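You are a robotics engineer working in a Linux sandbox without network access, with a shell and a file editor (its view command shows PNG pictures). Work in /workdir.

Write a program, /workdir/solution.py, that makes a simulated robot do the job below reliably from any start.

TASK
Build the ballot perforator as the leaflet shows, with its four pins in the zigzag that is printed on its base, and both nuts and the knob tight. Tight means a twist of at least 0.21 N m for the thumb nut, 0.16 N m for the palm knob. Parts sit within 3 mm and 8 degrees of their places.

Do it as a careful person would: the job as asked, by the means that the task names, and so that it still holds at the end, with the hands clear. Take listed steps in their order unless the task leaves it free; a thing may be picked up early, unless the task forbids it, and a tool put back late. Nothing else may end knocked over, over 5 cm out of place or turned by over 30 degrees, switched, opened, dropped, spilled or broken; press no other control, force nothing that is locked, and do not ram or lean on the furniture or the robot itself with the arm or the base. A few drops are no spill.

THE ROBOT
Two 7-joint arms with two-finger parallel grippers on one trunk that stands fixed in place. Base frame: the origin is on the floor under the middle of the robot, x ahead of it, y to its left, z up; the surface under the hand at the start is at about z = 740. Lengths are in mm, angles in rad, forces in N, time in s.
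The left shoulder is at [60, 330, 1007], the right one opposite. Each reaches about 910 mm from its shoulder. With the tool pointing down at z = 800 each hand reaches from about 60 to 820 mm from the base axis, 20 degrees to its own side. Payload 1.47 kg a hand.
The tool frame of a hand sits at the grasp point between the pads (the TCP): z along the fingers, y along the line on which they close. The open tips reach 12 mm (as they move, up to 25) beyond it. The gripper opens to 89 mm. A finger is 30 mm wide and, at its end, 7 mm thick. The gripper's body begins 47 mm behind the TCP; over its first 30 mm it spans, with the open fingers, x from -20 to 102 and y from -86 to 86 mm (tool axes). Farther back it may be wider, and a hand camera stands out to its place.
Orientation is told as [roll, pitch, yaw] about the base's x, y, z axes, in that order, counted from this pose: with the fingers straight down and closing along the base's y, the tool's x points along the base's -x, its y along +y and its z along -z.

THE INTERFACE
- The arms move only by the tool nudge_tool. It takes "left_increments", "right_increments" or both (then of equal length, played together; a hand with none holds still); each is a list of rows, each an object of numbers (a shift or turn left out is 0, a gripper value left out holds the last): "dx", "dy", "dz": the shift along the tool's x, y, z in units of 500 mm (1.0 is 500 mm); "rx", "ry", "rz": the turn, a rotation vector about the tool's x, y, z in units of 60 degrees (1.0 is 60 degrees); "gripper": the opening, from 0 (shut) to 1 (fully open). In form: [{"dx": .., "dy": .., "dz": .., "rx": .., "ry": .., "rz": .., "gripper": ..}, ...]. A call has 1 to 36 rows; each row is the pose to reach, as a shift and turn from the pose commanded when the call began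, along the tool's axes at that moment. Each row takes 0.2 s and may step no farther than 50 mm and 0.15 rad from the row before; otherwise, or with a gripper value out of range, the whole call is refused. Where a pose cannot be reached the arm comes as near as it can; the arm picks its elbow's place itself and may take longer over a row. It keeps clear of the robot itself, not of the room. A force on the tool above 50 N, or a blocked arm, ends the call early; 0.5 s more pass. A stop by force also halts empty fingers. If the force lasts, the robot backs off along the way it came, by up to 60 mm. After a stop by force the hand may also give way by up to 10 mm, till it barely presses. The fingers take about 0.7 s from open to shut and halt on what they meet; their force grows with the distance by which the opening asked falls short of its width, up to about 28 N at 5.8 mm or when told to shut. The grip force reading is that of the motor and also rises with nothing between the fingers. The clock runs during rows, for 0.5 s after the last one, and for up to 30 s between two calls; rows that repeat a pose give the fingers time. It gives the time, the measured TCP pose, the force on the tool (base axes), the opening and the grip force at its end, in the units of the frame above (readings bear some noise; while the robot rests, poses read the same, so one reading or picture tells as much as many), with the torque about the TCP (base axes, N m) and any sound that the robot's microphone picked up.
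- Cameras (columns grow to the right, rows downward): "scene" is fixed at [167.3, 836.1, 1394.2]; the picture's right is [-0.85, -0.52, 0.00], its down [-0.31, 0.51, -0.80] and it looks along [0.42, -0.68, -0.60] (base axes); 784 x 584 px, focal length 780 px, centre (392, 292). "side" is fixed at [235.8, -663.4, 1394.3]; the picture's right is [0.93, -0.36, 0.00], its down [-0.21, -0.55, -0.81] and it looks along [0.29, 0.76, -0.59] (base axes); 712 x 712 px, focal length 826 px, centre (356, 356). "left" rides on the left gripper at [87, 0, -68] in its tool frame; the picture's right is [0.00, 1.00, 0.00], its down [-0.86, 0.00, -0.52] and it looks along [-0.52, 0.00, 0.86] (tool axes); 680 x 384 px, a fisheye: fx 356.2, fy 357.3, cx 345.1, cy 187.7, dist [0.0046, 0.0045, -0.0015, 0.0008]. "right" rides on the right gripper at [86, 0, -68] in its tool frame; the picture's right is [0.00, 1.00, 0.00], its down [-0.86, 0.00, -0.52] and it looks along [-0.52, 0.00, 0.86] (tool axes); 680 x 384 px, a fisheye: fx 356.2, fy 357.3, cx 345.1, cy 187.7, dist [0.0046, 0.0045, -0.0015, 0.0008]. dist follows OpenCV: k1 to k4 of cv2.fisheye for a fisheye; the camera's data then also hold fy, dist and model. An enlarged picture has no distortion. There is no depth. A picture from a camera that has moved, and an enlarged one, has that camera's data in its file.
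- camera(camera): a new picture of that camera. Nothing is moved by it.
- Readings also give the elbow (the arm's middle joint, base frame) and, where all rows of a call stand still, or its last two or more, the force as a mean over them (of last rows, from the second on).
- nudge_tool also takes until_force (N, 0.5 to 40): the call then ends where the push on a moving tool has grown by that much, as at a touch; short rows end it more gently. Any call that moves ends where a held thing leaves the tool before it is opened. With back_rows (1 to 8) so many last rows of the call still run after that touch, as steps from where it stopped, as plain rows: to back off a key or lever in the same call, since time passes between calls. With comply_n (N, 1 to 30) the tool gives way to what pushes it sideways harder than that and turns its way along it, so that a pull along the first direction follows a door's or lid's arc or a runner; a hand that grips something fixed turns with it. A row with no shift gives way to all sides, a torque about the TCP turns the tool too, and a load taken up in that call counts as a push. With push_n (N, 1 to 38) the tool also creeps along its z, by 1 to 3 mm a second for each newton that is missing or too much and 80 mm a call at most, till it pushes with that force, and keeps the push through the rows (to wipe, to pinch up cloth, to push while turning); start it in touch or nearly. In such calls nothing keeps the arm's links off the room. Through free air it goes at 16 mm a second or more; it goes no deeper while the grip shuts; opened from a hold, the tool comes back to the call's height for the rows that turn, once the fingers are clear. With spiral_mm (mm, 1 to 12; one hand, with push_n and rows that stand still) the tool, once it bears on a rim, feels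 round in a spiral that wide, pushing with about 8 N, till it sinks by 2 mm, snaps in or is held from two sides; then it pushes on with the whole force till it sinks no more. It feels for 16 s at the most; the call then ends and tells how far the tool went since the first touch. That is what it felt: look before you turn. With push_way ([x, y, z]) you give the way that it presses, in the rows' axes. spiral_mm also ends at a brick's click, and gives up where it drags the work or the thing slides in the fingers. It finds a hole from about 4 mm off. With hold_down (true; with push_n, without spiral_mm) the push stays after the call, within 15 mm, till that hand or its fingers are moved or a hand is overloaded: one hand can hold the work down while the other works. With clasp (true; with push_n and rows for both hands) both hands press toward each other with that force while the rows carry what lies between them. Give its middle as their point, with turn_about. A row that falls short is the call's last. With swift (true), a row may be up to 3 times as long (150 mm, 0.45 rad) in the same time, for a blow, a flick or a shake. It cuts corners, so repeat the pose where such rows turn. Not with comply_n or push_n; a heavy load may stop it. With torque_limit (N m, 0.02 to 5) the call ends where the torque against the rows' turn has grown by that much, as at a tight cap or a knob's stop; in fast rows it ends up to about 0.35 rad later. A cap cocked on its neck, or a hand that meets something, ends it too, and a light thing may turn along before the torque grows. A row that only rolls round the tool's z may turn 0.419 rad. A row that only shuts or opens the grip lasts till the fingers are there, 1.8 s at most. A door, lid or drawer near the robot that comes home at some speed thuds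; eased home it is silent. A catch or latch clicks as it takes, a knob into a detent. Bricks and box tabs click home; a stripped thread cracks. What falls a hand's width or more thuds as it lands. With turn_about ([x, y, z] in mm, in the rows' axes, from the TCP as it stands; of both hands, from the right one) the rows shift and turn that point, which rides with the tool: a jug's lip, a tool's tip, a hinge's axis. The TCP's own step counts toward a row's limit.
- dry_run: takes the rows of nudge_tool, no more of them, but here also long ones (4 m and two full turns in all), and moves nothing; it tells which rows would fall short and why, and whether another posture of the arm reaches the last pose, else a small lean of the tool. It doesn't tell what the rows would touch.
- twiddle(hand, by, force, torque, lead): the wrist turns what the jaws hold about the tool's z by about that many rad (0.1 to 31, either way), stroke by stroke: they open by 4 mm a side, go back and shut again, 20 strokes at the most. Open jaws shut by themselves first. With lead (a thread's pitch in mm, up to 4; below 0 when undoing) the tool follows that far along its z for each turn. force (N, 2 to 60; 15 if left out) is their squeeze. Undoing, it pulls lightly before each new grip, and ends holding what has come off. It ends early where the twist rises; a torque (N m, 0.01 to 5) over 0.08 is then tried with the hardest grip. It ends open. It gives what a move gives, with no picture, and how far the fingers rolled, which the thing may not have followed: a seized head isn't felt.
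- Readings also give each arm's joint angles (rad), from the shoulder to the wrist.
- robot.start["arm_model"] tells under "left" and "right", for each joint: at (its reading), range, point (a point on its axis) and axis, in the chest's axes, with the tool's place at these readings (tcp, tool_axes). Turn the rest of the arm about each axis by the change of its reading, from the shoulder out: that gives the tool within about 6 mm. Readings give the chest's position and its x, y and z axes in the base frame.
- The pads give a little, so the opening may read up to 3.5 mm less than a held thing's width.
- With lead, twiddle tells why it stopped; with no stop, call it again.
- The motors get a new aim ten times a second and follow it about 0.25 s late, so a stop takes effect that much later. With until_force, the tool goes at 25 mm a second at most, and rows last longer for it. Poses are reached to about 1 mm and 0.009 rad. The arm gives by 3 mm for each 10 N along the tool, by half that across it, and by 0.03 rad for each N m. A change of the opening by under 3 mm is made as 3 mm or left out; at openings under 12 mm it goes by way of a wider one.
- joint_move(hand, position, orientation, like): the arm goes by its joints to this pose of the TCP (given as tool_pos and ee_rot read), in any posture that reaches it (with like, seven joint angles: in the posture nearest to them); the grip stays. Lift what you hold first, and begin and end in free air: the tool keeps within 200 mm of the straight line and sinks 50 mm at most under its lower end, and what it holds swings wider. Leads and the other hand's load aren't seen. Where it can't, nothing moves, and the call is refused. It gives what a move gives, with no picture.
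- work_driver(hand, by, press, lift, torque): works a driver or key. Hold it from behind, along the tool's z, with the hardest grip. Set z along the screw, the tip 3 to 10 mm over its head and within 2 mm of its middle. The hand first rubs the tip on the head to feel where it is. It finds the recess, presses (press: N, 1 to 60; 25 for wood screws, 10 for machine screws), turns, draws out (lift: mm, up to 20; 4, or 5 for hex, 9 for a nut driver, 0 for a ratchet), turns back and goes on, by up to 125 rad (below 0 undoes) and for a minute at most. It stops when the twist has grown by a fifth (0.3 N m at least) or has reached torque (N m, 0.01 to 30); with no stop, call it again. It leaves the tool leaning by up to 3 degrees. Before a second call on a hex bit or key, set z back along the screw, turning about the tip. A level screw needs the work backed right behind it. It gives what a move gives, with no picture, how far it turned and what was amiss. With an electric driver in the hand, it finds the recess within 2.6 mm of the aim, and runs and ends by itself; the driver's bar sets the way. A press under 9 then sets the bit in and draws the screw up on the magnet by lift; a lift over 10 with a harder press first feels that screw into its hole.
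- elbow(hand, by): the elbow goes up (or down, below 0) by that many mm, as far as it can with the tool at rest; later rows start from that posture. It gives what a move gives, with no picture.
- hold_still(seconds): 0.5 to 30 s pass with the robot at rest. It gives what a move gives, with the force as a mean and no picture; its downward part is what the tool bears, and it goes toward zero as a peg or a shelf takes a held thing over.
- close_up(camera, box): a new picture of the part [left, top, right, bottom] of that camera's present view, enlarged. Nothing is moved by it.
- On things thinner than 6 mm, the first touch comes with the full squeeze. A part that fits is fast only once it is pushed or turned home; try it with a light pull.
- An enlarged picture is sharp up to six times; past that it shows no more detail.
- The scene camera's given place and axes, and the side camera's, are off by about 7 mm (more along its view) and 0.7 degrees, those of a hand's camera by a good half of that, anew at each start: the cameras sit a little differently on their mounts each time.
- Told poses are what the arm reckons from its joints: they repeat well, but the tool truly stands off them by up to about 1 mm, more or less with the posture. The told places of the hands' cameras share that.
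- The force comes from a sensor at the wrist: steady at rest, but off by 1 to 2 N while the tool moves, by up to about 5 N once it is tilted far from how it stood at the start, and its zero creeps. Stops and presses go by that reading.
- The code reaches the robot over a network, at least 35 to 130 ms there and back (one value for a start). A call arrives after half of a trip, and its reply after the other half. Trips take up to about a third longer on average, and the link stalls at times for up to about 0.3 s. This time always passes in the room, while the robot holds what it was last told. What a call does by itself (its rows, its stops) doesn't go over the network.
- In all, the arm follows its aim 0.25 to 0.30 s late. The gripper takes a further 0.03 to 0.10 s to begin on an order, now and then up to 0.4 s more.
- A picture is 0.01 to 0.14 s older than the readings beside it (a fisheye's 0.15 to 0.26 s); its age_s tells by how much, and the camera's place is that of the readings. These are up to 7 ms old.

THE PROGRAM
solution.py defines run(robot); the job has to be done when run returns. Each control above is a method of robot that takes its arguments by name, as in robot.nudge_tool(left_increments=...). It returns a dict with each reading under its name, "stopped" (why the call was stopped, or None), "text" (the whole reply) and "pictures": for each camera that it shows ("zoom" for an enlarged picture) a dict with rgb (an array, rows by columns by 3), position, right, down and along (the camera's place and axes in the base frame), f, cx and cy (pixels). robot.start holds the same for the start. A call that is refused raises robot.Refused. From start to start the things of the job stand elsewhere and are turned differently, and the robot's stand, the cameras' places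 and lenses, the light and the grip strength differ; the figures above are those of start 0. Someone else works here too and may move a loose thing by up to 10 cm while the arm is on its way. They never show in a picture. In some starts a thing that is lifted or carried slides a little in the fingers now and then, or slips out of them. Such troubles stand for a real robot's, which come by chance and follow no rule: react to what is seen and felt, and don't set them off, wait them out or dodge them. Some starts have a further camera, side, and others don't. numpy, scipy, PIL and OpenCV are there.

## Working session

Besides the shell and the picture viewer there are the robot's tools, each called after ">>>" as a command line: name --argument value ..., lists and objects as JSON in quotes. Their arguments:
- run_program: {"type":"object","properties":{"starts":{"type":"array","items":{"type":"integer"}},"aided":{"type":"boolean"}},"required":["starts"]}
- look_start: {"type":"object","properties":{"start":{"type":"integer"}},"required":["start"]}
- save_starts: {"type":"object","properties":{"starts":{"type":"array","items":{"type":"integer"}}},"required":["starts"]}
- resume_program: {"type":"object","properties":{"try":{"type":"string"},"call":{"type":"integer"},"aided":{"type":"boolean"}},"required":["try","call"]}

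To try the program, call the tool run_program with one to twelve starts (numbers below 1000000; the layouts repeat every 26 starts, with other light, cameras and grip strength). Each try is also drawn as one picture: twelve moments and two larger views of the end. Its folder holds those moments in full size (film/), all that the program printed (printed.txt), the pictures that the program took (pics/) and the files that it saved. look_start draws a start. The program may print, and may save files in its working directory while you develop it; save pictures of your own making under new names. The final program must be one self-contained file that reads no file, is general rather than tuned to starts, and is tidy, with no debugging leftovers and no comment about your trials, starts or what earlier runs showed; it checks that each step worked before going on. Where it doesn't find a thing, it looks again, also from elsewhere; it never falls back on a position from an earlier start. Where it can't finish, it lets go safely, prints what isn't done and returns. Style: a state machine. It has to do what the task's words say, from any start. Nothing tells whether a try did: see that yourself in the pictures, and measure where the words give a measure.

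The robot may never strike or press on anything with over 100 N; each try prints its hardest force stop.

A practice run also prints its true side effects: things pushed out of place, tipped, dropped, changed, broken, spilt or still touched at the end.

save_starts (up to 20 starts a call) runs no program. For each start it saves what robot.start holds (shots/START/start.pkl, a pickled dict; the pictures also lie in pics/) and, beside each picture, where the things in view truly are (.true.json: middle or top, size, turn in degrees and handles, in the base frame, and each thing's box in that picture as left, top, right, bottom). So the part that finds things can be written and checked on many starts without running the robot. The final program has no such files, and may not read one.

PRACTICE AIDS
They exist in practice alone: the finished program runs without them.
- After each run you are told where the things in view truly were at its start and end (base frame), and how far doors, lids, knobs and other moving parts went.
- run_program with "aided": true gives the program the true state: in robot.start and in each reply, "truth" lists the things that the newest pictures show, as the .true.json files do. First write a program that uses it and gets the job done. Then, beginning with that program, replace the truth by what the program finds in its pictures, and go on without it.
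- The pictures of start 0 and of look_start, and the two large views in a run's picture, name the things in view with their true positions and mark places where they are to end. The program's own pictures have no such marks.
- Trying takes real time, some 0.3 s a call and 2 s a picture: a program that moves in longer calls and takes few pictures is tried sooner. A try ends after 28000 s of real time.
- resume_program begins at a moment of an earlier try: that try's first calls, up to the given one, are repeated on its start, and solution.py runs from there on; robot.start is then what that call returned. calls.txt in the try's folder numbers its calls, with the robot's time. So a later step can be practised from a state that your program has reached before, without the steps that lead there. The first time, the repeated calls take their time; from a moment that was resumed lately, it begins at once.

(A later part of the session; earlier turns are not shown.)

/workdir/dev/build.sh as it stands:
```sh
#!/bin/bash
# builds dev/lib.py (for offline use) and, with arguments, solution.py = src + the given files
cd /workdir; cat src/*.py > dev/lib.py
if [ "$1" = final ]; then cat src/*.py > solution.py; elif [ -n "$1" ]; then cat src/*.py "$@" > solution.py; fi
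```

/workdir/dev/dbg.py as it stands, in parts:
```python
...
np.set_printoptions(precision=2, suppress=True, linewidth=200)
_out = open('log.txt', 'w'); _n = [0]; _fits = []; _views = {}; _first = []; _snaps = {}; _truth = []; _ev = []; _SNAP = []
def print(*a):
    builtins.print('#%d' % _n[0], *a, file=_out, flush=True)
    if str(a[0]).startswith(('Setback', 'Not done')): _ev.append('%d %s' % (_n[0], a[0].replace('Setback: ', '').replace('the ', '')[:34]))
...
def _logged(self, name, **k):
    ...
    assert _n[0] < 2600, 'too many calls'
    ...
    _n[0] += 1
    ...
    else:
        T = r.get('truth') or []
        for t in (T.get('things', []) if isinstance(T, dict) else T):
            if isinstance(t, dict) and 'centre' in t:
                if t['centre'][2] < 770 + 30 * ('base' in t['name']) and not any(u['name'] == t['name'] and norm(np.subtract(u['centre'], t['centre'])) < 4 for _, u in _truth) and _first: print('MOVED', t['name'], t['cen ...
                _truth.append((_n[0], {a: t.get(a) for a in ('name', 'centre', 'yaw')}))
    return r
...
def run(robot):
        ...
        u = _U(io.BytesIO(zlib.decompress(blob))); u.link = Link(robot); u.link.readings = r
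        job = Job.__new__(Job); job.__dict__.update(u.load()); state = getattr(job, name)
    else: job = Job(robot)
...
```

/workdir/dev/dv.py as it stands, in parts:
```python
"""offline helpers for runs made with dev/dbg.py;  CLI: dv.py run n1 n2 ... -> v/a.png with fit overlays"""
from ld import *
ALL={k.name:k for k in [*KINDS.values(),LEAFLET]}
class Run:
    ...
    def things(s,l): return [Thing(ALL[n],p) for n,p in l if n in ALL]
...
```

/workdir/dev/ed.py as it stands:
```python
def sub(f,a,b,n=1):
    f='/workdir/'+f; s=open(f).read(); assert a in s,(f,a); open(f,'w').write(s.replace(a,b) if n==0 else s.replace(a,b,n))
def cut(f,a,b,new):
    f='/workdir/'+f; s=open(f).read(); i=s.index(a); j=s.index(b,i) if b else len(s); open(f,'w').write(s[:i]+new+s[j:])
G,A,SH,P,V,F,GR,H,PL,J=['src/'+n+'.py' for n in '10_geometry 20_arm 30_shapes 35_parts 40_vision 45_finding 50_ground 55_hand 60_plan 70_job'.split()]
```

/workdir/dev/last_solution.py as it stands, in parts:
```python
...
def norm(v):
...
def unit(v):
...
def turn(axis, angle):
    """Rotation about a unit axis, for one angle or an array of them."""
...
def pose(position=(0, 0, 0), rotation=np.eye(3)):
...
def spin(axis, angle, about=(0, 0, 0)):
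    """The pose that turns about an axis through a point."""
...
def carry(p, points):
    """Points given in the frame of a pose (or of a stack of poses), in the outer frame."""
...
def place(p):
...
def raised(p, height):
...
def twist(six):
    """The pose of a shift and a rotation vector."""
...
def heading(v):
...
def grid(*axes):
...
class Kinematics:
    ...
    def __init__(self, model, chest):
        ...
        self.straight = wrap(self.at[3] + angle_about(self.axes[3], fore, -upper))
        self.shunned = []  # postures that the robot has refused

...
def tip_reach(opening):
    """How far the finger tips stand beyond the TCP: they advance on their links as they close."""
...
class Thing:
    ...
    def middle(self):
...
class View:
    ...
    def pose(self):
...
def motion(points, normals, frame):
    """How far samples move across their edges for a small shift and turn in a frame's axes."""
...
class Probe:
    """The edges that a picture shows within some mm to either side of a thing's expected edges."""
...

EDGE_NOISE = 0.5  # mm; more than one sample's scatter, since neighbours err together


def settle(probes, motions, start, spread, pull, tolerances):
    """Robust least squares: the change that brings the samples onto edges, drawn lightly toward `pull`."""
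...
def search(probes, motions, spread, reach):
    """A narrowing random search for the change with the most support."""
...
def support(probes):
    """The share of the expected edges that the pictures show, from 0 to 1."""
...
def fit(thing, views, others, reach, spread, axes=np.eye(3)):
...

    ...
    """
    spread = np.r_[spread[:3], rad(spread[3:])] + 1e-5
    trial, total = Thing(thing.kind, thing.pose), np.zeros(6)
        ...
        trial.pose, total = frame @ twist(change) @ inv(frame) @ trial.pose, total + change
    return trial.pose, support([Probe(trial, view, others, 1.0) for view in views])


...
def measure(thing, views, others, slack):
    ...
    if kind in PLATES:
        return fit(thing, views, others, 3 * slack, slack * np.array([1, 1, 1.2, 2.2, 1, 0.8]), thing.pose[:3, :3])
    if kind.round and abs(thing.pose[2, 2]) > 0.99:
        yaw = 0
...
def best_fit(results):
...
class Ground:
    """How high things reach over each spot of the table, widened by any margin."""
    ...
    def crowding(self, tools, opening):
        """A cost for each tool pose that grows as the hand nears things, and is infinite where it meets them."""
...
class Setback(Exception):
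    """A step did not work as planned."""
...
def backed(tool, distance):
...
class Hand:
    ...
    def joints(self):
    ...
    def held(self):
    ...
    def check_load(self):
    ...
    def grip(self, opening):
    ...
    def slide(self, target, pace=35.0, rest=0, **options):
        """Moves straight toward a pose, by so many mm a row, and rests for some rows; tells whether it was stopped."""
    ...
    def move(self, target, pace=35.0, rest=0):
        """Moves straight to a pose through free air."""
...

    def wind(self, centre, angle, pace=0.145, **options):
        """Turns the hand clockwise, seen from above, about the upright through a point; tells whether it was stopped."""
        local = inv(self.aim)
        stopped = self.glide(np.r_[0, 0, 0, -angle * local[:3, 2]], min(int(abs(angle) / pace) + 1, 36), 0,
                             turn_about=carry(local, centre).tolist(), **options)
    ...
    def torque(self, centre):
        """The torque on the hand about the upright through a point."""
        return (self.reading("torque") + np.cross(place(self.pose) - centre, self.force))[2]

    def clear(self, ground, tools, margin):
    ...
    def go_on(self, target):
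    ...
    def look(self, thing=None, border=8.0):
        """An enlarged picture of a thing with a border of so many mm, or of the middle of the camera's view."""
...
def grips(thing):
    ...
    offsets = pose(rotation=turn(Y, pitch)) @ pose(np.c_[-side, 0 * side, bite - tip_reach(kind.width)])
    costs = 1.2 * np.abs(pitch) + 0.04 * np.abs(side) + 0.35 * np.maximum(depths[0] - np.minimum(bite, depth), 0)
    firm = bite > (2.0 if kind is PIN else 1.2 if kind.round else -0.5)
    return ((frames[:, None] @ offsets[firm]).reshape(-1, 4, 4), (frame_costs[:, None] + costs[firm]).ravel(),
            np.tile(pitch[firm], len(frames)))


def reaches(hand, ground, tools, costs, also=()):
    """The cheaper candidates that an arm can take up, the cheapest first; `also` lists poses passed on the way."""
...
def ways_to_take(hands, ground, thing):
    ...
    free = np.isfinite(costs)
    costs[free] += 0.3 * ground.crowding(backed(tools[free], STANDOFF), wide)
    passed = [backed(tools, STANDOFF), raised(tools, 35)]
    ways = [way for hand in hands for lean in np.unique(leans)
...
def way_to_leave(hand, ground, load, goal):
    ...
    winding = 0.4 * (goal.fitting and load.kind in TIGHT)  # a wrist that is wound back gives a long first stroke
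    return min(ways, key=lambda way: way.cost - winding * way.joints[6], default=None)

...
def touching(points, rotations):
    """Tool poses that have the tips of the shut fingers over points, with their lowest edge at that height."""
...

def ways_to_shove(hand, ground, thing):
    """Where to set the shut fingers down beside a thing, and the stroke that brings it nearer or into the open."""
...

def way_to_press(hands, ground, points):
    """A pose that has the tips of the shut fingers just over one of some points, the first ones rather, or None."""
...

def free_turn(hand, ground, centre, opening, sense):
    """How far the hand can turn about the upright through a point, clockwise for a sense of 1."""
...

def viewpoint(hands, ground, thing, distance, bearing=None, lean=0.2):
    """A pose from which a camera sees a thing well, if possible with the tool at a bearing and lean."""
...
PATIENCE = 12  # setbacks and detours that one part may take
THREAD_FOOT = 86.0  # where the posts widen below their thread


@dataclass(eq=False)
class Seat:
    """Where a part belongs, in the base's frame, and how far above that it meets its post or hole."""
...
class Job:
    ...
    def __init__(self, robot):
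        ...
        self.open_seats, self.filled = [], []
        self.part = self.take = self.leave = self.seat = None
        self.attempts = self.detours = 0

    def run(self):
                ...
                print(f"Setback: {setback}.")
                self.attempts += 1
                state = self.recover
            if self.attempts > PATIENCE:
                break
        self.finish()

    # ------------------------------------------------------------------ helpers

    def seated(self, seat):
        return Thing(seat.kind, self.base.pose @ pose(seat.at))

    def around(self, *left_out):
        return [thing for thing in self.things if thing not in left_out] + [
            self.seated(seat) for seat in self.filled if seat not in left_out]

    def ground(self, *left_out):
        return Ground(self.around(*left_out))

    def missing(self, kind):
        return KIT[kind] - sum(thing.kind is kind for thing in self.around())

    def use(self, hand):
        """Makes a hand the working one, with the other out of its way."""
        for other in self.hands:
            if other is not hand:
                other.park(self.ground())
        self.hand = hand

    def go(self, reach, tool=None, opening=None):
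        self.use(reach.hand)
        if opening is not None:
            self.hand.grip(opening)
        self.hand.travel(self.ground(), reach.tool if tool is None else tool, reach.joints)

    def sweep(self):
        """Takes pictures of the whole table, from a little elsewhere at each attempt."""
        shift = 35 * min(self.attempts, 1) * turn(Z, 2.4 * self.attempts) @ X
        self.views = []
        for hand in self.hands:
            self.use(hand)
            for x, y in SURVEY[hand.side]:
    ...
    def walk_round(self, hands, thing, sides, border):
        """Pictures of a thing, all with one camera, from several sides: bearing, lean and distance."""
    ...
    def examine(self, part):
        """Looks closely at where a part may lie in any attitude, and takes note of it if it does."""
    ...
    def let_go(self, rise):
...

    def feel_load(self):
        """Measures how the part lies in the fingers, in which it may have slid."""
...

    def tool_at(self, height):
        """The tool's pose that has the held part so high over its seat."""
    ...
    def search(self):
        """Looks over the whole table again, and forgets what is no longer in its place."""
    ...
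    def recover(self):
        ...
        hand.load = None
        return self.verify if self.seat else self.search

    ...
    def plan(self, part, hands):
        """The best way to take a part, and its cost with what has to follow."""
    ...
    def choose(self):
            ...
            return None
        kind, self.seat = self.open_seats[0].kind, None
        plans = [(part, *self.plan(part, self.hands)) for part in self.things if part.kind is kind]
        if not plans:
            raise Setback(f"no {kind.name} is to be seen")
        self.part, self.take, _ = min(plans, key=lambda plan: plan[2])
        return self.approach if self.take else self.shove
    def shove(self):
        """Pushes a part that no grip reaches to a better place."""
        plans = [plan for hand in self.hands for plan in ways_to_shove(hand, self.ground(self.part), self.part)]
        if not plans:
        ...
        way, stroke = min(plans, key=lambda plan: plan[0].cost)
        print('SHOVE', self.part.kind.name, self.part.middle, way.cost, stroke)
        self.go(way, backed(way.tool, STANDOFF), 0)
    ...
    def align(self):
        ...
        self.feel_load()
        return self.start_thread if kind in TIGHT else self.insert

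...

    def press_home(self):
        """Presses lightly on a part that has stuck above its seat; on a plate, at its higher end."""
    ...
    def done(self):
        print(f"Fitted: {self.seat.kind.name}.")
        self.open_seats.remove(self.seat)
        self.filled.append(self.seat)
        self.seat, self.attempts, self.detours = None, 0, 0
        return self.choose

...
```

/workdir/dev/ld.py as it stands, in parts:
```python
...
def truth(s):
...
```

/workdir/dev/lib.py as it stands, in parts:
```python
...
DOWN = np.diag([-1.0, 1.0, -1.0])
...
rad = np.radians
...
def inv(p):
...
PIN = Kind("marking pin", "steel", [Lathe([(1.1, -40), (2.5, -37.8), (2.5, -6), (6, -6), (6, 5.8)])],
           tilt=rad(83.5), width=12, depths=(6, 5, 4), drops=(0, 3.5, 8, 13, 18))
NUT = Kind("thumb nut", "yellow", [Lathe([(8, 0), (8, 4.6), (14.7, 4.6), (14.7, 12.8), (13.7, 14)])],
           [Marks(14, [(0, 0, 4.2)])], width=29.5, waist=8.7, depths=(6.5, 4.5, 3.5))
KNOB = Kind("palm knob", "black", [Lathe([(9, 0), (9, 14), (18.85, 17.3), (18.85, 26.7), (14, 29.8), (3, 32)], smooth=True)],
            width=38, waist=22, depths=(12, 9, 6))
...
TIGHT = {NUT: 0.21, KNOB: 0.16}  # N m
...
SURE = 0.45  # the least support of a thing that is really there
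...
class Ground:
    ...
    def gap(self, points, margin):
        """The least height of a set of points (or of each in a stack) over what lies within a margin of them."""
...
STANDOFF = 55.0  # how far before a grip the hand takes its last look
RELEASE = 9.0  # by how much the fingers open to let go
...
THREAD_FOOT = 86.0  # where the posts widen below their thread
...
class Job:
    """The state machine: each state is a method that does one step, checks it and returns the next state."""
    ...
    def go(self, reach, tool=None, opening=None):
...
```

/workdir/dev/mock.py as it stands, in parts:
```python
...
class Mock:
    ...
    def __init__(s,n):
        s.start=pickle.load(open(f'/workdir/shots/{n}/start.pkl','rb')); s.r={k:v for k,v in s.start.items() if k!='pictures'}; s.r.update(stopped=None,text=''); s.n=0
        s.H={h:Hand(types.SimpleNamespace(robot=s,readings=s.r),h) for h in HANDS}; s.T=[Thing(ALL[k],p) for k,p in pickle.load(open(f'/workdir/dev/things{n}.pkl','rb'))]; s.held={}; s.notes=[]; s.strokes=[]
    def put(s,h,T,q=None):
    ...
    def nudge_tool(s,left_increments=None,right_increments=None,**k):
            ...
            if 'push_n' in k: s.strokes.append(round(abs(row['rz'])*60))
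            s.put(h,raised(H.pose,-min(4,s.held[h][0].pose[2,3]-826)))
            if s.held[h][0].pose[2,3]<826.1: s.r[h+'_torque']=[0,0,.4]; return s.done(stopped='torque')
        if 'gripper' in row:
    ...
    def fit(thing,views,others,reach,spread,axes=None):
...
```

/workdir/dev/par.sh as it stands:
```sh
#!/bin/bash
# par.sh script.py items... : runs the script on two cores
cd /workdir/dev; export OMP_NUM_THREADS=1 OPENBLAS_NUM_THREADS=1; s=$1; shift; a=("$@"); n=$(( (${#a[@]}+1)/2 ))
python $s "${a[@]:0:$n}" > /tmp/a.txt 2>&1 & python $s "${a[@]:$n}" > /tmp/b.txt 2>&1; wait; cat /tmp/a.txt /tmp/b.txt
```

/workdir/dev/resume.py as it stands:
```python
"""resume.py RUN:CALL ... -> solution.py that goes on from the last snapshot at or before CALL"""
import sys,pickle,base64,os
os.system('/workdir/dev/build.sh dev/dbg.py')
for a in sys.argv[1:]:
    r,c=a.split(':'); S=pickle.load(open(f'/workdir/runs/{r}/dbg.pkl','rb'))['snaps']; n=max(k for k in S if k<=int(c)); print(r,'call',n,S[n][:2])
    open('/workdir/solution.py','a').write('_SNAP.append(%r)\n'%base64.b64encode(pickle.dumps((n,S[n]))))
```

View /workdir/v/a.png

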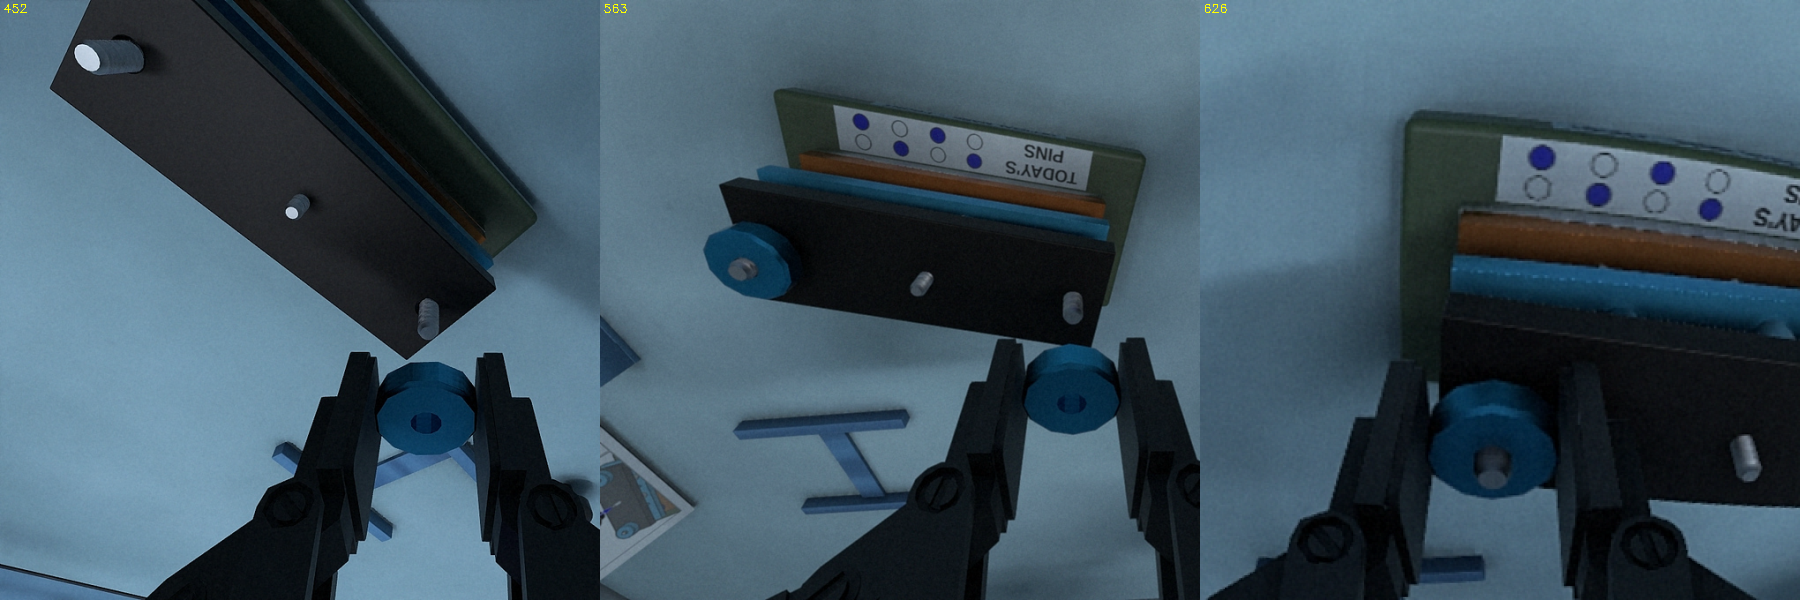

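```bash
cd /workdir
cd dev; python - <<'E'
from ed import *
# --- vision: size as a nuisance
cut(V,"    spread = np.r_[spread[:3], rad(spread[3:])] + 1e-5","    return trial.pose, support",
'''    spread = np.r_[spread[:3], rad(spread[3:]), SIZE_NOISE * thing.kind.round] + 1e-5
    trial, total = Thing(thing.kind, thing.pose), np.zeros(7)
    others = [other for other in others if other is not thing]
    for share in (1.0, 0.4, 0.15, 0.0):
        near = max(share * reach, 1.0)
        probes = [Probe(trial, view, others, near) for view in views]
        frame = pose(trial.middle, axes)
        motions = [np.c_[motion(probe.points, probe.normals, frame), np.sum(probe.normals * (probe.points - trial.middle), 1)]
                   for probe in probes]
        change = search(probes, motions, share * spread, near) if near > 1 else np.zeros(7)
        change = settle(probes, motions, change, spread, -total, [max(0.3, 0.06 * near)] * 2 + [0.2] * 2)[:6]
        trial.pose, total[:6] = frame @ twist(change) @ inv(frame) @ trial.pose, total[:6] + change
''')
sub(V,"since neighbours err together\n","since neighbours err together\nSIZE_NOISE = 0.015  # by what share gloss and blur make a small round part look larger or smaller\n")
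# --- arm, hand
sub(A,"        self.shunned = []","        self.clockwise = np.sign(self.axes[6] @ self.tool[:3, 2])  # the sense of the last joint, looking along the tool\n        self.shunned = []")
sub(H,"np.cross(place(self.pose) - centre, self.force))[2]","np.cross(place(self.pose) - centre, self.force) / 1000)[2]")
sub(H,"def wind(self, centre, angle, pace=0.145, **options):","def wind(self, centre, angle, pace=0.145, rest=0, **options):")
sub(H,"min(int(abs(angle) / pace) + 1, 36), 0,","int(abs(angle) / pace) + 1, rest,")
# --- grips
cut(PL,"    costs = 1.2 * np.abs(pitch) + 0.04","def reaches",
'''    costs = 1.2 * np.abs(pitch) + 0.04 * np.abs(side) + 0.35 * np.maximum(depths[0] - np.minimum(bite, depth), 0)
    askew = kind.width / 2 * np.abs(frames[:, :3, 1] @ thing.pose[:3, 2])  # how much higher one of the fingers ends
    firm = bite - askew[:, None] > (2.0 if kind is PIN else 1.2 if kind.round else 3.3 - kind.waist)
    return (frames[:, None] @ offsets)[firm], (frame_costs[:, None] + costs)[firm], np.broadcast_to(pitch, firm.shape)[firm]


''')
sub(PL,"    costs[free] += 0.3 * ground.crowding(backed(tools[free], STANDOFF), wide)\n",
"    costs[free] += 0.3 * ground.crowding(backed(tools[free], STANDOFF), wide) + 0.3 * ground.crowding(tools[free], thing.kind.width)\n")
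sub(PL,"way.cost - winding * way.joints[6]","way.cost + winding * hand.arm.clockwise * way.joints[6]")
cut(PL,"def ways_to_shove","def way_to_press",
'''def shoves(hand, ground, thing):
    """Strokes that bring a thing nearer or into the open: where the fingers start, how they move, and what that costs."""
    kind, skin = thing.kind, carry(thing.pose, thing.kind.skin)
    core = thing.middle + (skin - thing.middle) * (0.8, 0.8, 1) + 3 * Z
    for way in turn(Z, heading(thing.pose[:3, 1]) + rad(np.arange(0, 360, 30))) @ X:
        for length, behind, aside in grid((20, 40, 60, 85), (10, 15, 21, 29, 40), (0, -10, 10)):
            line = thing.middle + aside * np.cross(Z, way)
            met = skin[np.abs((skin - line) @ np.cross(Z, way)) < 15]
            start, landing = line + (np.min((met - line) @ way) - behind) * way, thing.middle + length * way
            stroke = (behind - 6 + length) * way
            start[2] += 1.5 - ground.gap(np.linspace(start, start + stroke, 20), 15)
            remote = max(norm((landing - hand.arm.shoulder)[:2]) - 680, 0) / 15 + max(40 - ground.room(landing[None])[0], 0) / 6
            blocked = ground.gap(core + np.linspace(0.3, 1, 4)[:, None, None] * length * way, 1).min() < 0
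            if start[2] < met[:, 2].max() - 2:
                yield start, stroke, remote + 10 * blocked + 0.01 * length + 0.04 * behind + 0.15 * abs(aside)


def way_to_shove(hands, ground, thing):
    """Where to set the shut fingers down beside a thing, and their stroke; None where there is no room."""
    best, crowded = None, Ground([*ground.things, thing])
    lean, roll = grid(rad([0, 14, 23, 32, 42]), rad(np.arange(0, 360, 45))).T
    plans = [(hand, *shove) for hand in hands for shove in shoves(hand, ground, thing)]
    for hand, start, stroke, cost in sorted(plans, key=lambda plan: plan[3]):
        if best and cost > best[0].cost:
            break
        outward = unit((start - hand.arm.shoulder) * (1, 1, 0))
        tools = touching(start, turn(np.cross(outward, Z), lean) @ turn(Z, heading(stroke) + roll) @ DOWN)
        ends = pose(stroke) @ tools
        costs = cost + lean + 1.5 * np.abs(np.cos(roll)) + crowded.crowding(tools, 0)
        for passed in (pose(stroke / 2) @ tools, ends):
            costs[costs < np.inf] += ground.crowding(passed[costs < np.inf], 0) / 4
        for way in reaches(hand, ground, tools, costs, [backed(tools, STANDOFF), ends])[:1]:
            best = best if best and best[0].cost < way.cost else (way, stroke)
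    return best


''')
cut(PL,"def free_turn","def viewpoint",
'''def upright_grip(part, bearing):
    """The tool poses that hold a nut or the knob from straight above."""
    kind = part.kind
    tips = carry(part.pose, kind.waist * Z) - kind.depths[0] * Z
    return backed(pose(tips, turn(Z, bearing) @ DOWN), tip_reach(kind.width))


def way_to_turn(hands, ground, part):
    """A pose for going on with a nut or the knob that is on its thread, or None."""
    tools = upright_grip(part, rad(np.arange(0, 360, 15)))
    costs = ground.crowding(tools, part.kind.width + RELEASE)
    ways = [way for hand in hands for way in reaches(hand, ground, tools, costs, [raised(tools, STANDOFF)])]
    return min(ways, key=lambda way: way.cost - 0.1 * way.hand.arm.clockwise * way.joints[6], default=None)


def free_turn(hand, ground, tool, centre, sense):
    """How far the hand can turn from a pose about the upright through a point, clockwise for a sense of 1."""
    step = np.pi / 6  # from one flat of a nut to the next
    room = 2.6 - sense * hand.arm.clockwise * hand.joints[6]
    angles = step * np.arange(1, int(np.clip(room / step, 0, 9)) + 1)
    return step * np.cumprod(np.isfinite(ground.crowding(spin(Z, -sense * angles, centre) @ tool, hand.opening))).sum()


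''')
# --- job
sub(J,"THREAD_FOOT = 86.0  # where the posts widen below their thread\n",
'''THREAD_FOOT = 86.0  # where the posts widen below their thread
THREAD_PITCH = 1.25
SNUG = 1.7  # the height at which a nut begins to bear on the press plate, which one nut alone would tip
OVERTWIST = 1.7  # how much harder than asked a thread is tightened
''')
sub(J,'''        self.part = self.take = self.leave = self.seat = None
        self.attempts = self.detours = 0
''','''        self.slack = []  # the filled seats whose nuts have yet to be tightened
        self.part = self.seat = None  # the part in hand, and its seat from when it is over that
        self.take = self.leave = None  # the ways to take it and to leave it
        self.target, self.drop = None, 0.0  # its pose at its goal, and from how far above that it is let go
        self.idle = self.turned = 0.0  # the torque reading with no twist, and how far the part has been screwed
        self.attempts = self.detours = self.gripped_at = 0
''')
sub(J,"        return self.verify if self.seat else self.search","        return self.check_seat if self.seat else self.search")
sub(J,'''        kind, self.seat = self.open_seats[0].kind, None
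''','''        kind, self.seat = self.open_seats[0].kind, None
        if self.slack and kind is not NUT:
            self.seat, self.part = self.slack[0], self.seated(self.slack[0])
            return self.reach_thread
''')
cut(J,"        plans = [plan for hand in self.hands for plan in ways_to_shove","        print('SHOVE'",
'''        plan = way_to_shove(self.hands, self.ground(self.part), self.part)
        if not plan:
            raise Setback(f"the {self.part.kind.name} is out of reach")
        way, stroke = plan
''')
cut(J,"        return self.start_thread if kind in TIGHT else self.insert","    def press_home",
'''        self.idle = hand.torque(hand.held.middle)
        return self.insert

    def insert(self):
        hand, seat = self.hand, self.seat
        levels = {PIN: [seat.lead_in - 1.5], NUT: [seat.lead_in - 1], KNOB: [seat.lead_in]}
        if not all(map(self.feel_through, levels.get(seat.kind, [seat.lead_in - 1, THREAD_FOOT - seat.at[2]]))):
            hand.slide(self.tool_at(seat.lead_in + 15), 5)
            raise Setback(f"the {seat.kind.name} does not go in")
        if seat.kind in TIGHT:
            hand.slide(self.tool_at(6), 1.0, until_force=3)
            print('entered', self.height(hand.held))
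            return self.screw
        if not hand.slide(self.tool_at(self.drop + 2), 4.0, until_force=5):
            hand.slide(self.tool_at(self.drop), 1.0, until_force=4)
        self.let_go(seat.lead_in + 30)
        return self.verify

    def verify(self):
        """Looks from where the hand is whether the part has reached its seat."""
        self.things.remove(self.part)
        part, quality = self.sight_part([self.hand.look(self.seated(self.seat), 30)])
        if quality > SURE + 0.1 and self.height(part) < 2.5:
            return self.done
        self.things.append(self.part)
        return self.check_seat

    def check_seat(self):
        """Looks from several sides whether the part is in its seat, has stuck above it or is gone."""
        seat = self.seat
        views = self.walk_round(self.hands, self.seated(seat), [(bearing, 0.2, 210) for bearing in (3.1, 1.6, 4.7)], 50)
        self.things = [thing for thing in self.things if thing is not self.part]
        self.part, quality = self.sight_part(views)
        if quality < SURE:
            self.seat = None
            self.attempts += 1
            return self.search
        if seat.kind in TIGHT:
            return self.reach_thread
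        if self.height(self.part) < 2.5:
            return self.done
        self.things.append(self.part)
        return self.press_home

''')
sub(J,'''        self.attempts += 1
        return self.verify

''','''        self.attempts += 1
        return self.check_seat

    # ------------------------------------------------------------------ states: screwing

    def reach_thread(self):
        """Brings the open hand over a nut or the knob that is on its thread."""
        way = way_to_turn(self.hands, self.ground(self.seat), self.part)
        if not way:
            raise Setback(f"the {self.part.kind.name} is out of reach")
        self.go(way, raised(way.tool, 35), self.part.kind.width + RELEASE)
        return self.regrip

    def regrip(self):
        """Winds the open hand back, and takes the nut or knob again, square and centred."""
        hand, part, kind = self.hand, self.part, self.part.kind
        views = [hand.look(part, 12)]
        tool = upright_grip(part, heading(-hand.aim[:3, 0]))
        hand.wind(part.middle, -free_turn(hand, self.ground(self.seat), tool, part.middle, -1))
        views.append(hand.look(part, 12))
        part.pose, quality = fit(Thing(kind, pose(place(part.pose))), views, self.around(self.seat), 6, (1.5, 1.5, 3, 1, 1, 0))
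        print('seen %.2f' % quality, place(inv(self.seated(self.seat).pose) @ part.pose))
        if quality < SURE or hand.slide(upright_grip(part, heading(-hand.aim[:3, 0])), 3, until_force=6):
            hand.move(raised(hand.aim, 40))
            raise Setback(f"the {kind.name} is not where it was")
        self.idle = hand.torque(part.middle)
        hand.grip(0)
        hand.load = Thing(kind, inv(hand.aim) @ part.pose)
        hand.check_load()
        return self.screw

    def screw(self):
        """One stroke. The first nut is left snug till the second one is on."""
        hand, seat, kind = self.hand, self.seat, self.seat.kind
        part = Thing(kind, hand.aim @ hand.load.pose)
        angle = free_turn(hand, self.ground(seat), hand.aim, part.middle, 1)
        to_snug = max(self.height(part) - SNUG, 0.02) * 2 * np.pi / THREAD_PITCH
        snug = to_snug < angle and any(other.kind is kind and other is not seat for other in self.open_seats)
        stopped = hand.wind(part.middle, to_snug if snug else angle, push_n=4, torque_limit=TIGHT[kind])
        print('twist %.2f' % (hand.torque(part.middle) - self.idle), 'angle %.1f' % angle, 'height %.1f' % self.height(hand.held))
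        hand.check_load()
        self.attempts += 0.1 + angle / 40
        if stopped:
            return self.tighten
        self.turned += angle
        self.release_thread(40 * snug)
        self.slack += [seat] * int(snug)
        return self.done if snug else self.regrip

    def tighten(self):
        """Turns on in small steps till the twist is reached. A part that binds above its seat is wound back."""
        hand, seat, centre = self.hand, self.seat, self.hand.held.middle
        for _ in range(7):
            hand.wind(centre, 0.05, 0.02, rest=3)
            print('twist %.2f' % (hand.torque(centre) - self.idle), 'height %.1f' % self.height(hand.held))
            if hand.torque(centre) - self.idle > OVERTWIST * TIGHT[seat.kind]:
                break
        else:
            self.release_thread(0)
            return self.regrip
        if self.height(hand.held) > 3.5:
            hand.wind(centre, -free_turn(hand, self.ground(seat), hand.aim, centre, -1))
            self.release_thread(40)
            raise Setback(f"the {seat.kind.name} binds above its seat")
        print('TIGHT', self.turned)
        self.release_thread(40)
        self.slack = [other for other in self.filled if other.kind is seat.kind and other is not seat and self.turned > 0]
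        return self.done

    # ------------------------------------------------------------------ states: ending

''')
sub(J,'''        print(f"Fitted: {self.seat.kind.name}.")
        self.open_seats.remove(self.seat)
        self.filled.append(self.seat)
        self.seat, self.attempts, self.detours = None, 0, 0
''','''        if self.seat in self.open_seats:
            print(f"Fitted: {self.seat.kind.name}.")
            self.open_seats.remove(self.seat)
            self.filled.append(self.seat)
        self.seat, self.attempts, self.detours, self.turned = None, 0, 0, 0.0
''')
sub(J,'''    def feel_load(self):''','''    def release_thread(self, rise):
        hand = self.hand
        self.part = hand.held
        hand.grip(self.part.kind.width + RELEASE)
        hand.load = None
        hand.aim = raised(hand.aim, hand.pose[2, 3] - hand.aim[2, 3])
        hand.go_on(raised(hand.aim, rise))

    def feel_load(self):''')
sub(J,'''    def tool_at(self, height):''','''    def sight_part(self, views):
        """The part that pictures show in or above the seat in hand, and its support."""
        kind, home = self.seat.kind, self.seated(self.seat).pose
        spread = (0.7, 0.7, 4, 1, 2, 0.5)
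        where, quality = best_fit(fit(Thing(kind, raised(home, height)), views, self.around(self.seat), 8, spread, home[:3, :3])
                                  for height in np.arange(0, self.seat.lead_in, 8))
        print('VERIFY', kind.name, '%.2f' % quality, place(inv(home) @ where))
        return Thing(kind, where), quality

    def tool_at(self, height):''')
sub('dev/mock.py',"s.r[h+'_torque']=[0,0,.4]","s.r[h+'_torque']=[0,0,.5]")
sub('dev/mock.py',"-min(4,s.held[h][0].pose[2,3]-826)","-min(abs(row['rz'])/6*1.25,s.held[h][0].pose[2,3]-826)")
sub('dev/dbg.py',"job = Job.__new__(Job); job.__dict__.update(u.load())","job = Job.__new__(Job); job.__dict__.update(slack=[], idle=0.0, turned=0.0); job.__dict__.update(u.load())\n        for h in job.hands: h.arm.clockwise = np.sign(h.arm.axes[6] @ h.arm.tool[:3, 2])\n        pass")
sub('dev/dbg.py',"                _truth.append(","                if t['centre'][2] > 820 and t['name'] in ('thumb nut', 'palm knob', 'press plate') and sys._getframe(3).f_code.co_name == 'regrip': _now.append('%s %d/%d' % (t['name'][-4:], t['centre'][2], t.get('tilt', 0)))\n                _truth.append(")
sub('dev/dbg.py',"        T = r.get('truth') or []\n","        T = r.get('truth') or []; _now.clear()\n")
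sub('dev/dbg.py',"_SNAP = []","_SNAP = []; _now = []")
sub('dev/dbg.py',"    builtins.print('#%d' % _n[0], *a,","    builtins.print('#%d' % _n[0], *a, *(_now if str(a[0]).startswith('seen') else []),")
E
./build.sh; time ./par.sh mock.py 10 6
```

```text
10 filled 1 calls 876 101s relays [] strokes 0 ['late [597. 429.] 2.1', 'late [829. 477.] 14.2'] {'Setback: the grip has missed the guide plate.'} 
6 filled 13 calls 639 93s relays ['nut0>0'] strokes 218 [' pin [789.  35.] 13.5']  
real	1m41.825s
user	3m5.694s
sys	0m1.789s
```

```bash
cd /workdir/dev; python - <<'E'
from mock import *
from dv import Run
r=Run('015_start10'); 
print([(k[-5:],carry(p,ALL[k].middle).round().tolist()) for k,p in r.d['first']])
print([(t['name'][-5:],t['centre']) for t in truth(10)])
m=Mock(10); print([(t.kind.name[-5:],t.middle.round().tolist()) for t in m.T])
E
python mont.py 2>/dev/null; python -c "
import cv2;a=cv2.imread('/workdir/shots/10/pics/000_scene.png');cv2.imwrite('/workdir/v/a.png',a)"
```

```text
[('aflet', [933.0, 141.0, 873.0]), ('base', [645.0, 190.0, 792.0]), ('plate', [828.0, 478.0, 745.0]), ('plate', [540.0, 26.0, 752.0]), ('plate', [513.0, 186.0, 752.0]), ('plate', [597.0, 429.0, 747.0]), ('block', [780.0, 190.0, 754.0]), (' rest', [616.0, -60.0, 746.0]), (' rest', [603.0, 462.0, 745.0]), (' knob', [777.0, -181.0, 755.0]), ('b nut', [644.0, -203.0, 747.0]), ('b nut', [769.0, -41.0, 747.0]), ('leeve', [726.0, 225.0, 750.0]), ('leeve', [750.0, 331.0, 750.0]), ('g pin', [725.0, 114.0, 745.0]), ('g pin', [675.0, 53.0, 745.0]), ('g pin', [804.0, 330.0, 745.0]), ('g pin', [726.0, 275.0, 745.0])]
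[(' base', [645.0, 190.0, 792.0]), ('plate', [597.0, 428.0, 747.0]), ('plate', [827.0, 478.0, 745.0]), ('plate', [541.0, 26.0, 752.0]), ('plate', [511.0, 187.0, 750.0]), ('g pin', [803.0, 332.0, 745.0]), ('g pin', [726.0, 274.0, 745.0]), ('g pin', [675.0, 53.0, 745.0]), ('g pin', [725.0, 114.0, 745.0]), ('leeve', [750.0, 331.0, 750.0]), ('leeve', [726.0, 225.0, 750.0]), ('b nut', [769.0, -41.0, 747.0]), ('b nut', [644.0, -204.0, 747.0]), (' knob', [777.0, -181.0, 756.0]), (' rest', [603.0, 462.0, 746.0]), (' rest', [616.0, -60.0, 746.0])]
[('aflet', [932.0, 141.0, 872.0]), ('base', [646.0, 189.0, 793.0]), ('plate', [829.0, 477.0, 741.0]), ('plate', [541.0, 26.0, 751.0]), ('plate', [511.0, 187.0, 750.0]), ('plate', [597.0, 429.0, 748.0]), ('block', [780.0, 190.0, 755.0]), (' rest', [616.0, -60.0, 746.0]), (' rest', [603.0, 462.0, 746.0]), (' knob', [778.0, -181.0, 756.0]), ('b nut', [644.0, -203.0, 748.0]), ('b nut', [769.0, -41.0, 747.0]), ('leeve', [727.0, 225.0, 750.0]), ('leeve', [750.0, 331.0, 750.0]), ('g pin', [725.0, 114.0, 745.0]), ('g pin', [676.0, 53.0, 745.0]), ('g pin', [803.0, 332.0, 744.0]), ('g pin', [726.0, 272.0, 745.0])]
```

View /workdir/v/a.png

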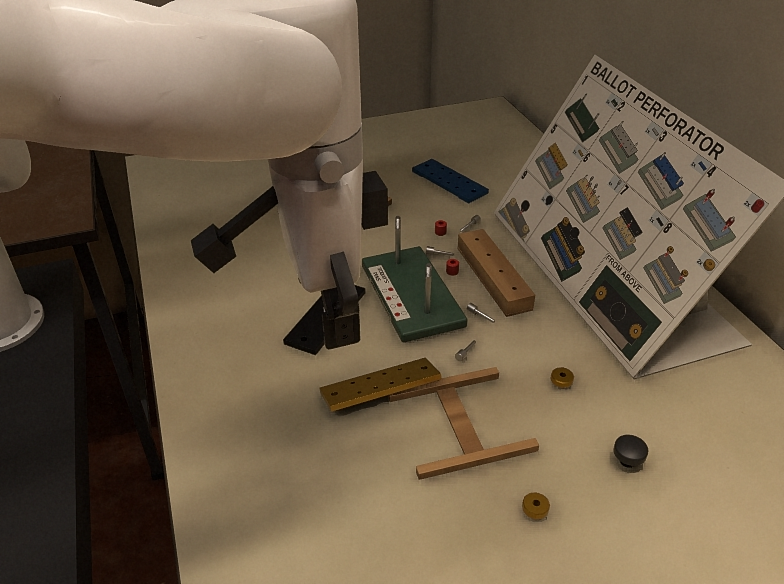

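```bash
cd /workdir/dev; python - <<'E'
from ed import *
import pickle
for n in (6,10,11): pickle.dump(pickle.load(open(f'/workdir/runs/015_start{n}/dbg.pkl','rb'))['first'],open(f'things{n}.pkl','wb'))
sub(F,'''        return fit(thing, views, others, 3 * slack, slack * np.array([1, 1, 1.2, 2.2, 1, 0.8]), thing.pose[:3, :3])
''','''        where, quality = fit(thing, views, others, 3 * slack, slack * np.array([1, 1, 1.2, 2.2, 1, 0.8]), thing.pose[:3, :3])
        sunk = TABLE - carry(where, kind.hull)[:, 2].min()
        return raised(where, max(sunk - 1, 0)), quality
''')
sub(J,'''        plan = way_to_shove(self.hands, self.ground(self.part), self.part)
''','''        self.attempts += 1
        self.things.remove(self.part)
        self.examine(self.part)
        if self.part not in self.things or self.plan(self.part, self.hands)[0]:
            return self.choose
        plan = way_to_shove(self.hands, self.ground(self.part), self.part)
''')
sub(J,'''        self.things.remove(self.part)
        self.attempts += 1
        return self.search
''','''        self.things.remove(self.part)
        return self.search
''')
E
python resume.py 015_start6:519
```

```text
015_start6 call 519 ('screw', 910.8)
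```

>>> resume_program --try "015_start6" --call 519 --aided true

```text
start 6: the program ran to its end; ended at 1434 s after 247 calls; force stops 0; side effects: none; picture: runs/017_start6/film.png
truly, at the start (base frame, mm): perforator base middle [419.0, 132.0, 792.0], turned -15.0 degrees; die plate middle [476.0, 472.0, 751.0], turned -45.0 degrees; guide plate middle [668.0, 327.0, 754.0], turned -121.0 degrees; pin plate middle [422.0, -151.0, 744.0], turned -31.0 degrees; press plate middle [617.0, -87.0, 759.0], turned 100.0 degrees; marking pin middle [622.0, 83.0, 745.0], turned 172.0 degrees; marking pin middle [682.0, -227.0, 745.0], turned 116.0 degrees; marking pin middle [794.0, 470.0, 745.0], turned -123.0 degrees; marking pin middle [666.0, 140.0, 745.0], turned 7.0 degrees; buffer sleeve middle [569.0, 123.0, 750.0], turned 179.0 degrees; buffer sleeve middle [459.0, 241.0, 750.0], turned -3.0 degrees; thumb nut middle [830.0, -224.0, 747.0], turned -94.0 degrees; thumb nut middle [582.0, 212.0, 747.0], turned -58.0 degrees; palm knob middle [706.0, -42.0, 756.0], turned 23.0 degrees; plate rest middle [560.0, -92.0, 746.0], turned -117.0 degrees; plate rest middle [595.0, 375.0, 746.0], turned -90.0 degrees
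truly, at the end (base frame, mm): perforator base middle [419.0, 132.0, 792.0], turned -15.0 degrees; die plate middle [420.0, 132.0, 764.0], turned 165.0 degrees; guide plate middle [419.0, 132.0, 773.0], turned 165.0 degrees; pin plate middle [420.0, 132.0, 802.0], turned -15.0 degrees; press plate middle [419.0, 132.0, 828.0], turned 165.0 degrees; marking pin middle [391.0, 154.0, 795.0], turned -161.0 degrees; marking pin middle [433.0, 143.0, 795.0], turned -14.0 degrees; thumb nut middle [359.0, 148.0, 835.0], turned 44.0 degrees; thumb nut middle [479.0, 116.0, 835.0], turned 76.0 degrees; palm knob middle [419.0, 132.0, 844.0], turned 149.0 degrees
filled 13 real 1195 cpu 29 events 0
```

```bash
cd /workdir; grep -E "twist|seen|TIGHT|entered|probed|Fitted|reach_thread" runs/017_start6/log.txt | sed -E 's/ +/ /g; s/twist/tw/; s/height/h/; s/angle/a/; s/late /P/' | awk '{printf "%s%s", ($2=="seen"||$2=="entered"?"\n":" | "), $0}' | cut -c1-260
```

```text
 | #520 tw 0.03 a 4.2 h 0.6 | #522 Fitted: thumb nut. | #557 probed thumb nut 18.0 [0. 0.] [0. 0. 0.]
#558 entered 7.936022906818721 | #559 tw 0.02 a 4.7 h 6.7
#563 seen 0.82 [-0.16 -0.32 7.83] P829/1 nut 841/0 nut 834/0 | #566 tw 0.03 a 4.2 h 5.9
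#570 seen 0.80 [-0.27 -0.29 7.34] P829/1 nut 841/0 nut 834/0 | #573 tw 0.02 a 4.2 h 4.7
#577 seen 0.82 [-0.35 -0.33 6.4 ] P829/1 nut 840/0 nut 834/0 | #580 tw 0.04 a 4.2 h 5.0
#584 seen 0.81 [-0.21 -0.2 5.47] P829/1 nut 839/0 nut 834/0 | #587 tw 0.02 a 4.2 h 2.2
#591 seen 0.82 [-0.12 -0.47 4.64] P829/1 nut 838/0 nut 834/0 | #594 tw 0.04 a 4.2 h 1.8
#598 seen 0.79 [ 0. -0.62 3.89] P829/1 nut 837/0 nut 834/0 | #601 tw 0.05 a 4.2 h 1.6
#605 seen 0.78 [-0.39 -0.37 3.27] P829/1 nut 836/0 nut 834/0 | #608 tw 0.06 a 4.7 h 0.9
#612 seen 0.80 [-0.36 -0.52 1.98] P828/0 nut 835/0 nut 834/0 | #615 tw -0.17 a 4.7 h 0.3 | #616 tw 0.10 h 0.3 | #617 tw 0.08 h 0.3 | #618 tw 0.08 h 0.3 | #619 tw 0.12 h 0.3 | #620 tw 0.08 h 0.3 | #621 tw 0.12 h 0.3 | #622 tw 0.13 h 0.3
#626 seen 0.82 [-0.2 -0.42 1.48] P828/0 nut 835/0 nut 835/0 | #629 tw -0.14 a 4.2 h 1.4 | #630 tw 0.23 h 1.3 | #631 tw 0.22 h 1.2 | #632 tw 0.21 h 1.2 | #633 tw 0.21 h 1.1 | #634 tw 0.31 h 1.0 | #635 tw 0.27 h 1.0 | #636 tw 0.24 h 0.9
#640 seen 0.80 [-1.23 -0.61 2.25] P828/0 nut 835/0 nut 835/0 | #643 tw -0.11 a 4.2 h 1.2 | #644 tw 0.27 h 1.1 | #645 tw 0.25 h 0.9 | #646 tw 0.27 h 0.8 | #647 tw 0.23 h 0.7 | #648 tw 0.13 h 0.7 | #649 tw 0.23 h 0.7 | #650 tw 0.14 h 0.7
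#654 seen 0.83 [-0.06 -0.39 1.12] P828/0 nut 835/0 nut 835/0 | #657 tw -0.30 a 4.7 h 0.2 | #658 tw 0.05 h 0.1 | #659 tw 0.13 h 0.1 | #660 tw 0.13 h 0.1 | #661 tw 0.11 h 0.1 | #662 tw 0.38 h 0.1 | #662 TIGHT 34.55751918948772 | #664 Fitted: thumb nut. | #664 re
#672 seen 0.79 [ 0.24 -1.43 1.25] P828/0 nut 835/0 nut 835/0 | #675 tw -0.22 a 4.7 h 0.3 | #676 tw 0.41 h 0.3 | #676 TIGHT 0.0 | #699 probed palm knob 13 [0. 0.] [0. 0. 0.]
#700 entered 7.444133310003963 | #701 tw 0.03 a 4.7 h 6.5
#705 seen 0.81 [-0.18 0.45 6.85] P828/0 nut 835/0 nut 835/0 knob 849/0 | #708 tw 0.02 a 4.2 h 5.1
#712 seen 0.79 [-0.28 0.44 6.49] P828/0 nut 835/0 nut 835/0 knob 848/0 | #715 tw 0.02 a 4.2 h 3.5
#719 seen 0.77 [-0.25 0.41 5.72] P828/0 nut 835/0 nut 835/0 knob 848/0 | #722 tw 0.05 a 4.2 h 2.5
#726 seen 0.78 [-0.23 0.21 5.19] P828/0 nut 835/0 nut 835/0 knob 847/0 | #729 tw 0.03 a 4.2 h 2.0
#733 seen 0.78 [0.08 0.06 4.67] P828/0 nut 835/0 nut 835/0 knob 846/0 | #736 tw 0.05 a 4.7 h 4.2
#740 seen 0.77 [-0.17 0.4 3.79] P828/0 nut 835/0 nut 835/0 knob 846/0 | #743 tw 0.03 a 4.7 h 0.1
#747 seen 0.77 [0.3 0.05 3.42] P828/0 nut 835/0 nut 835/0 knob 845/0 | #750 tw 0.04 a 4.7 h 0.8
#754 seen 0.78 [-0.17 -0.41 2.66] P828/0 nut 835/0 nut 835/0 knob 844/0 | #757 tw -0.18 a 4.7 h 2.6 | #758 tw 0.22 h 2.6 | #759 tw 0.25 h 2.6 | #760 tw 0.27 h 2.6 | #761 tw 0.28 h 2.6 | #761 TIGHT 35.60471674068432 | #763 Fitted: palm knob.
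```

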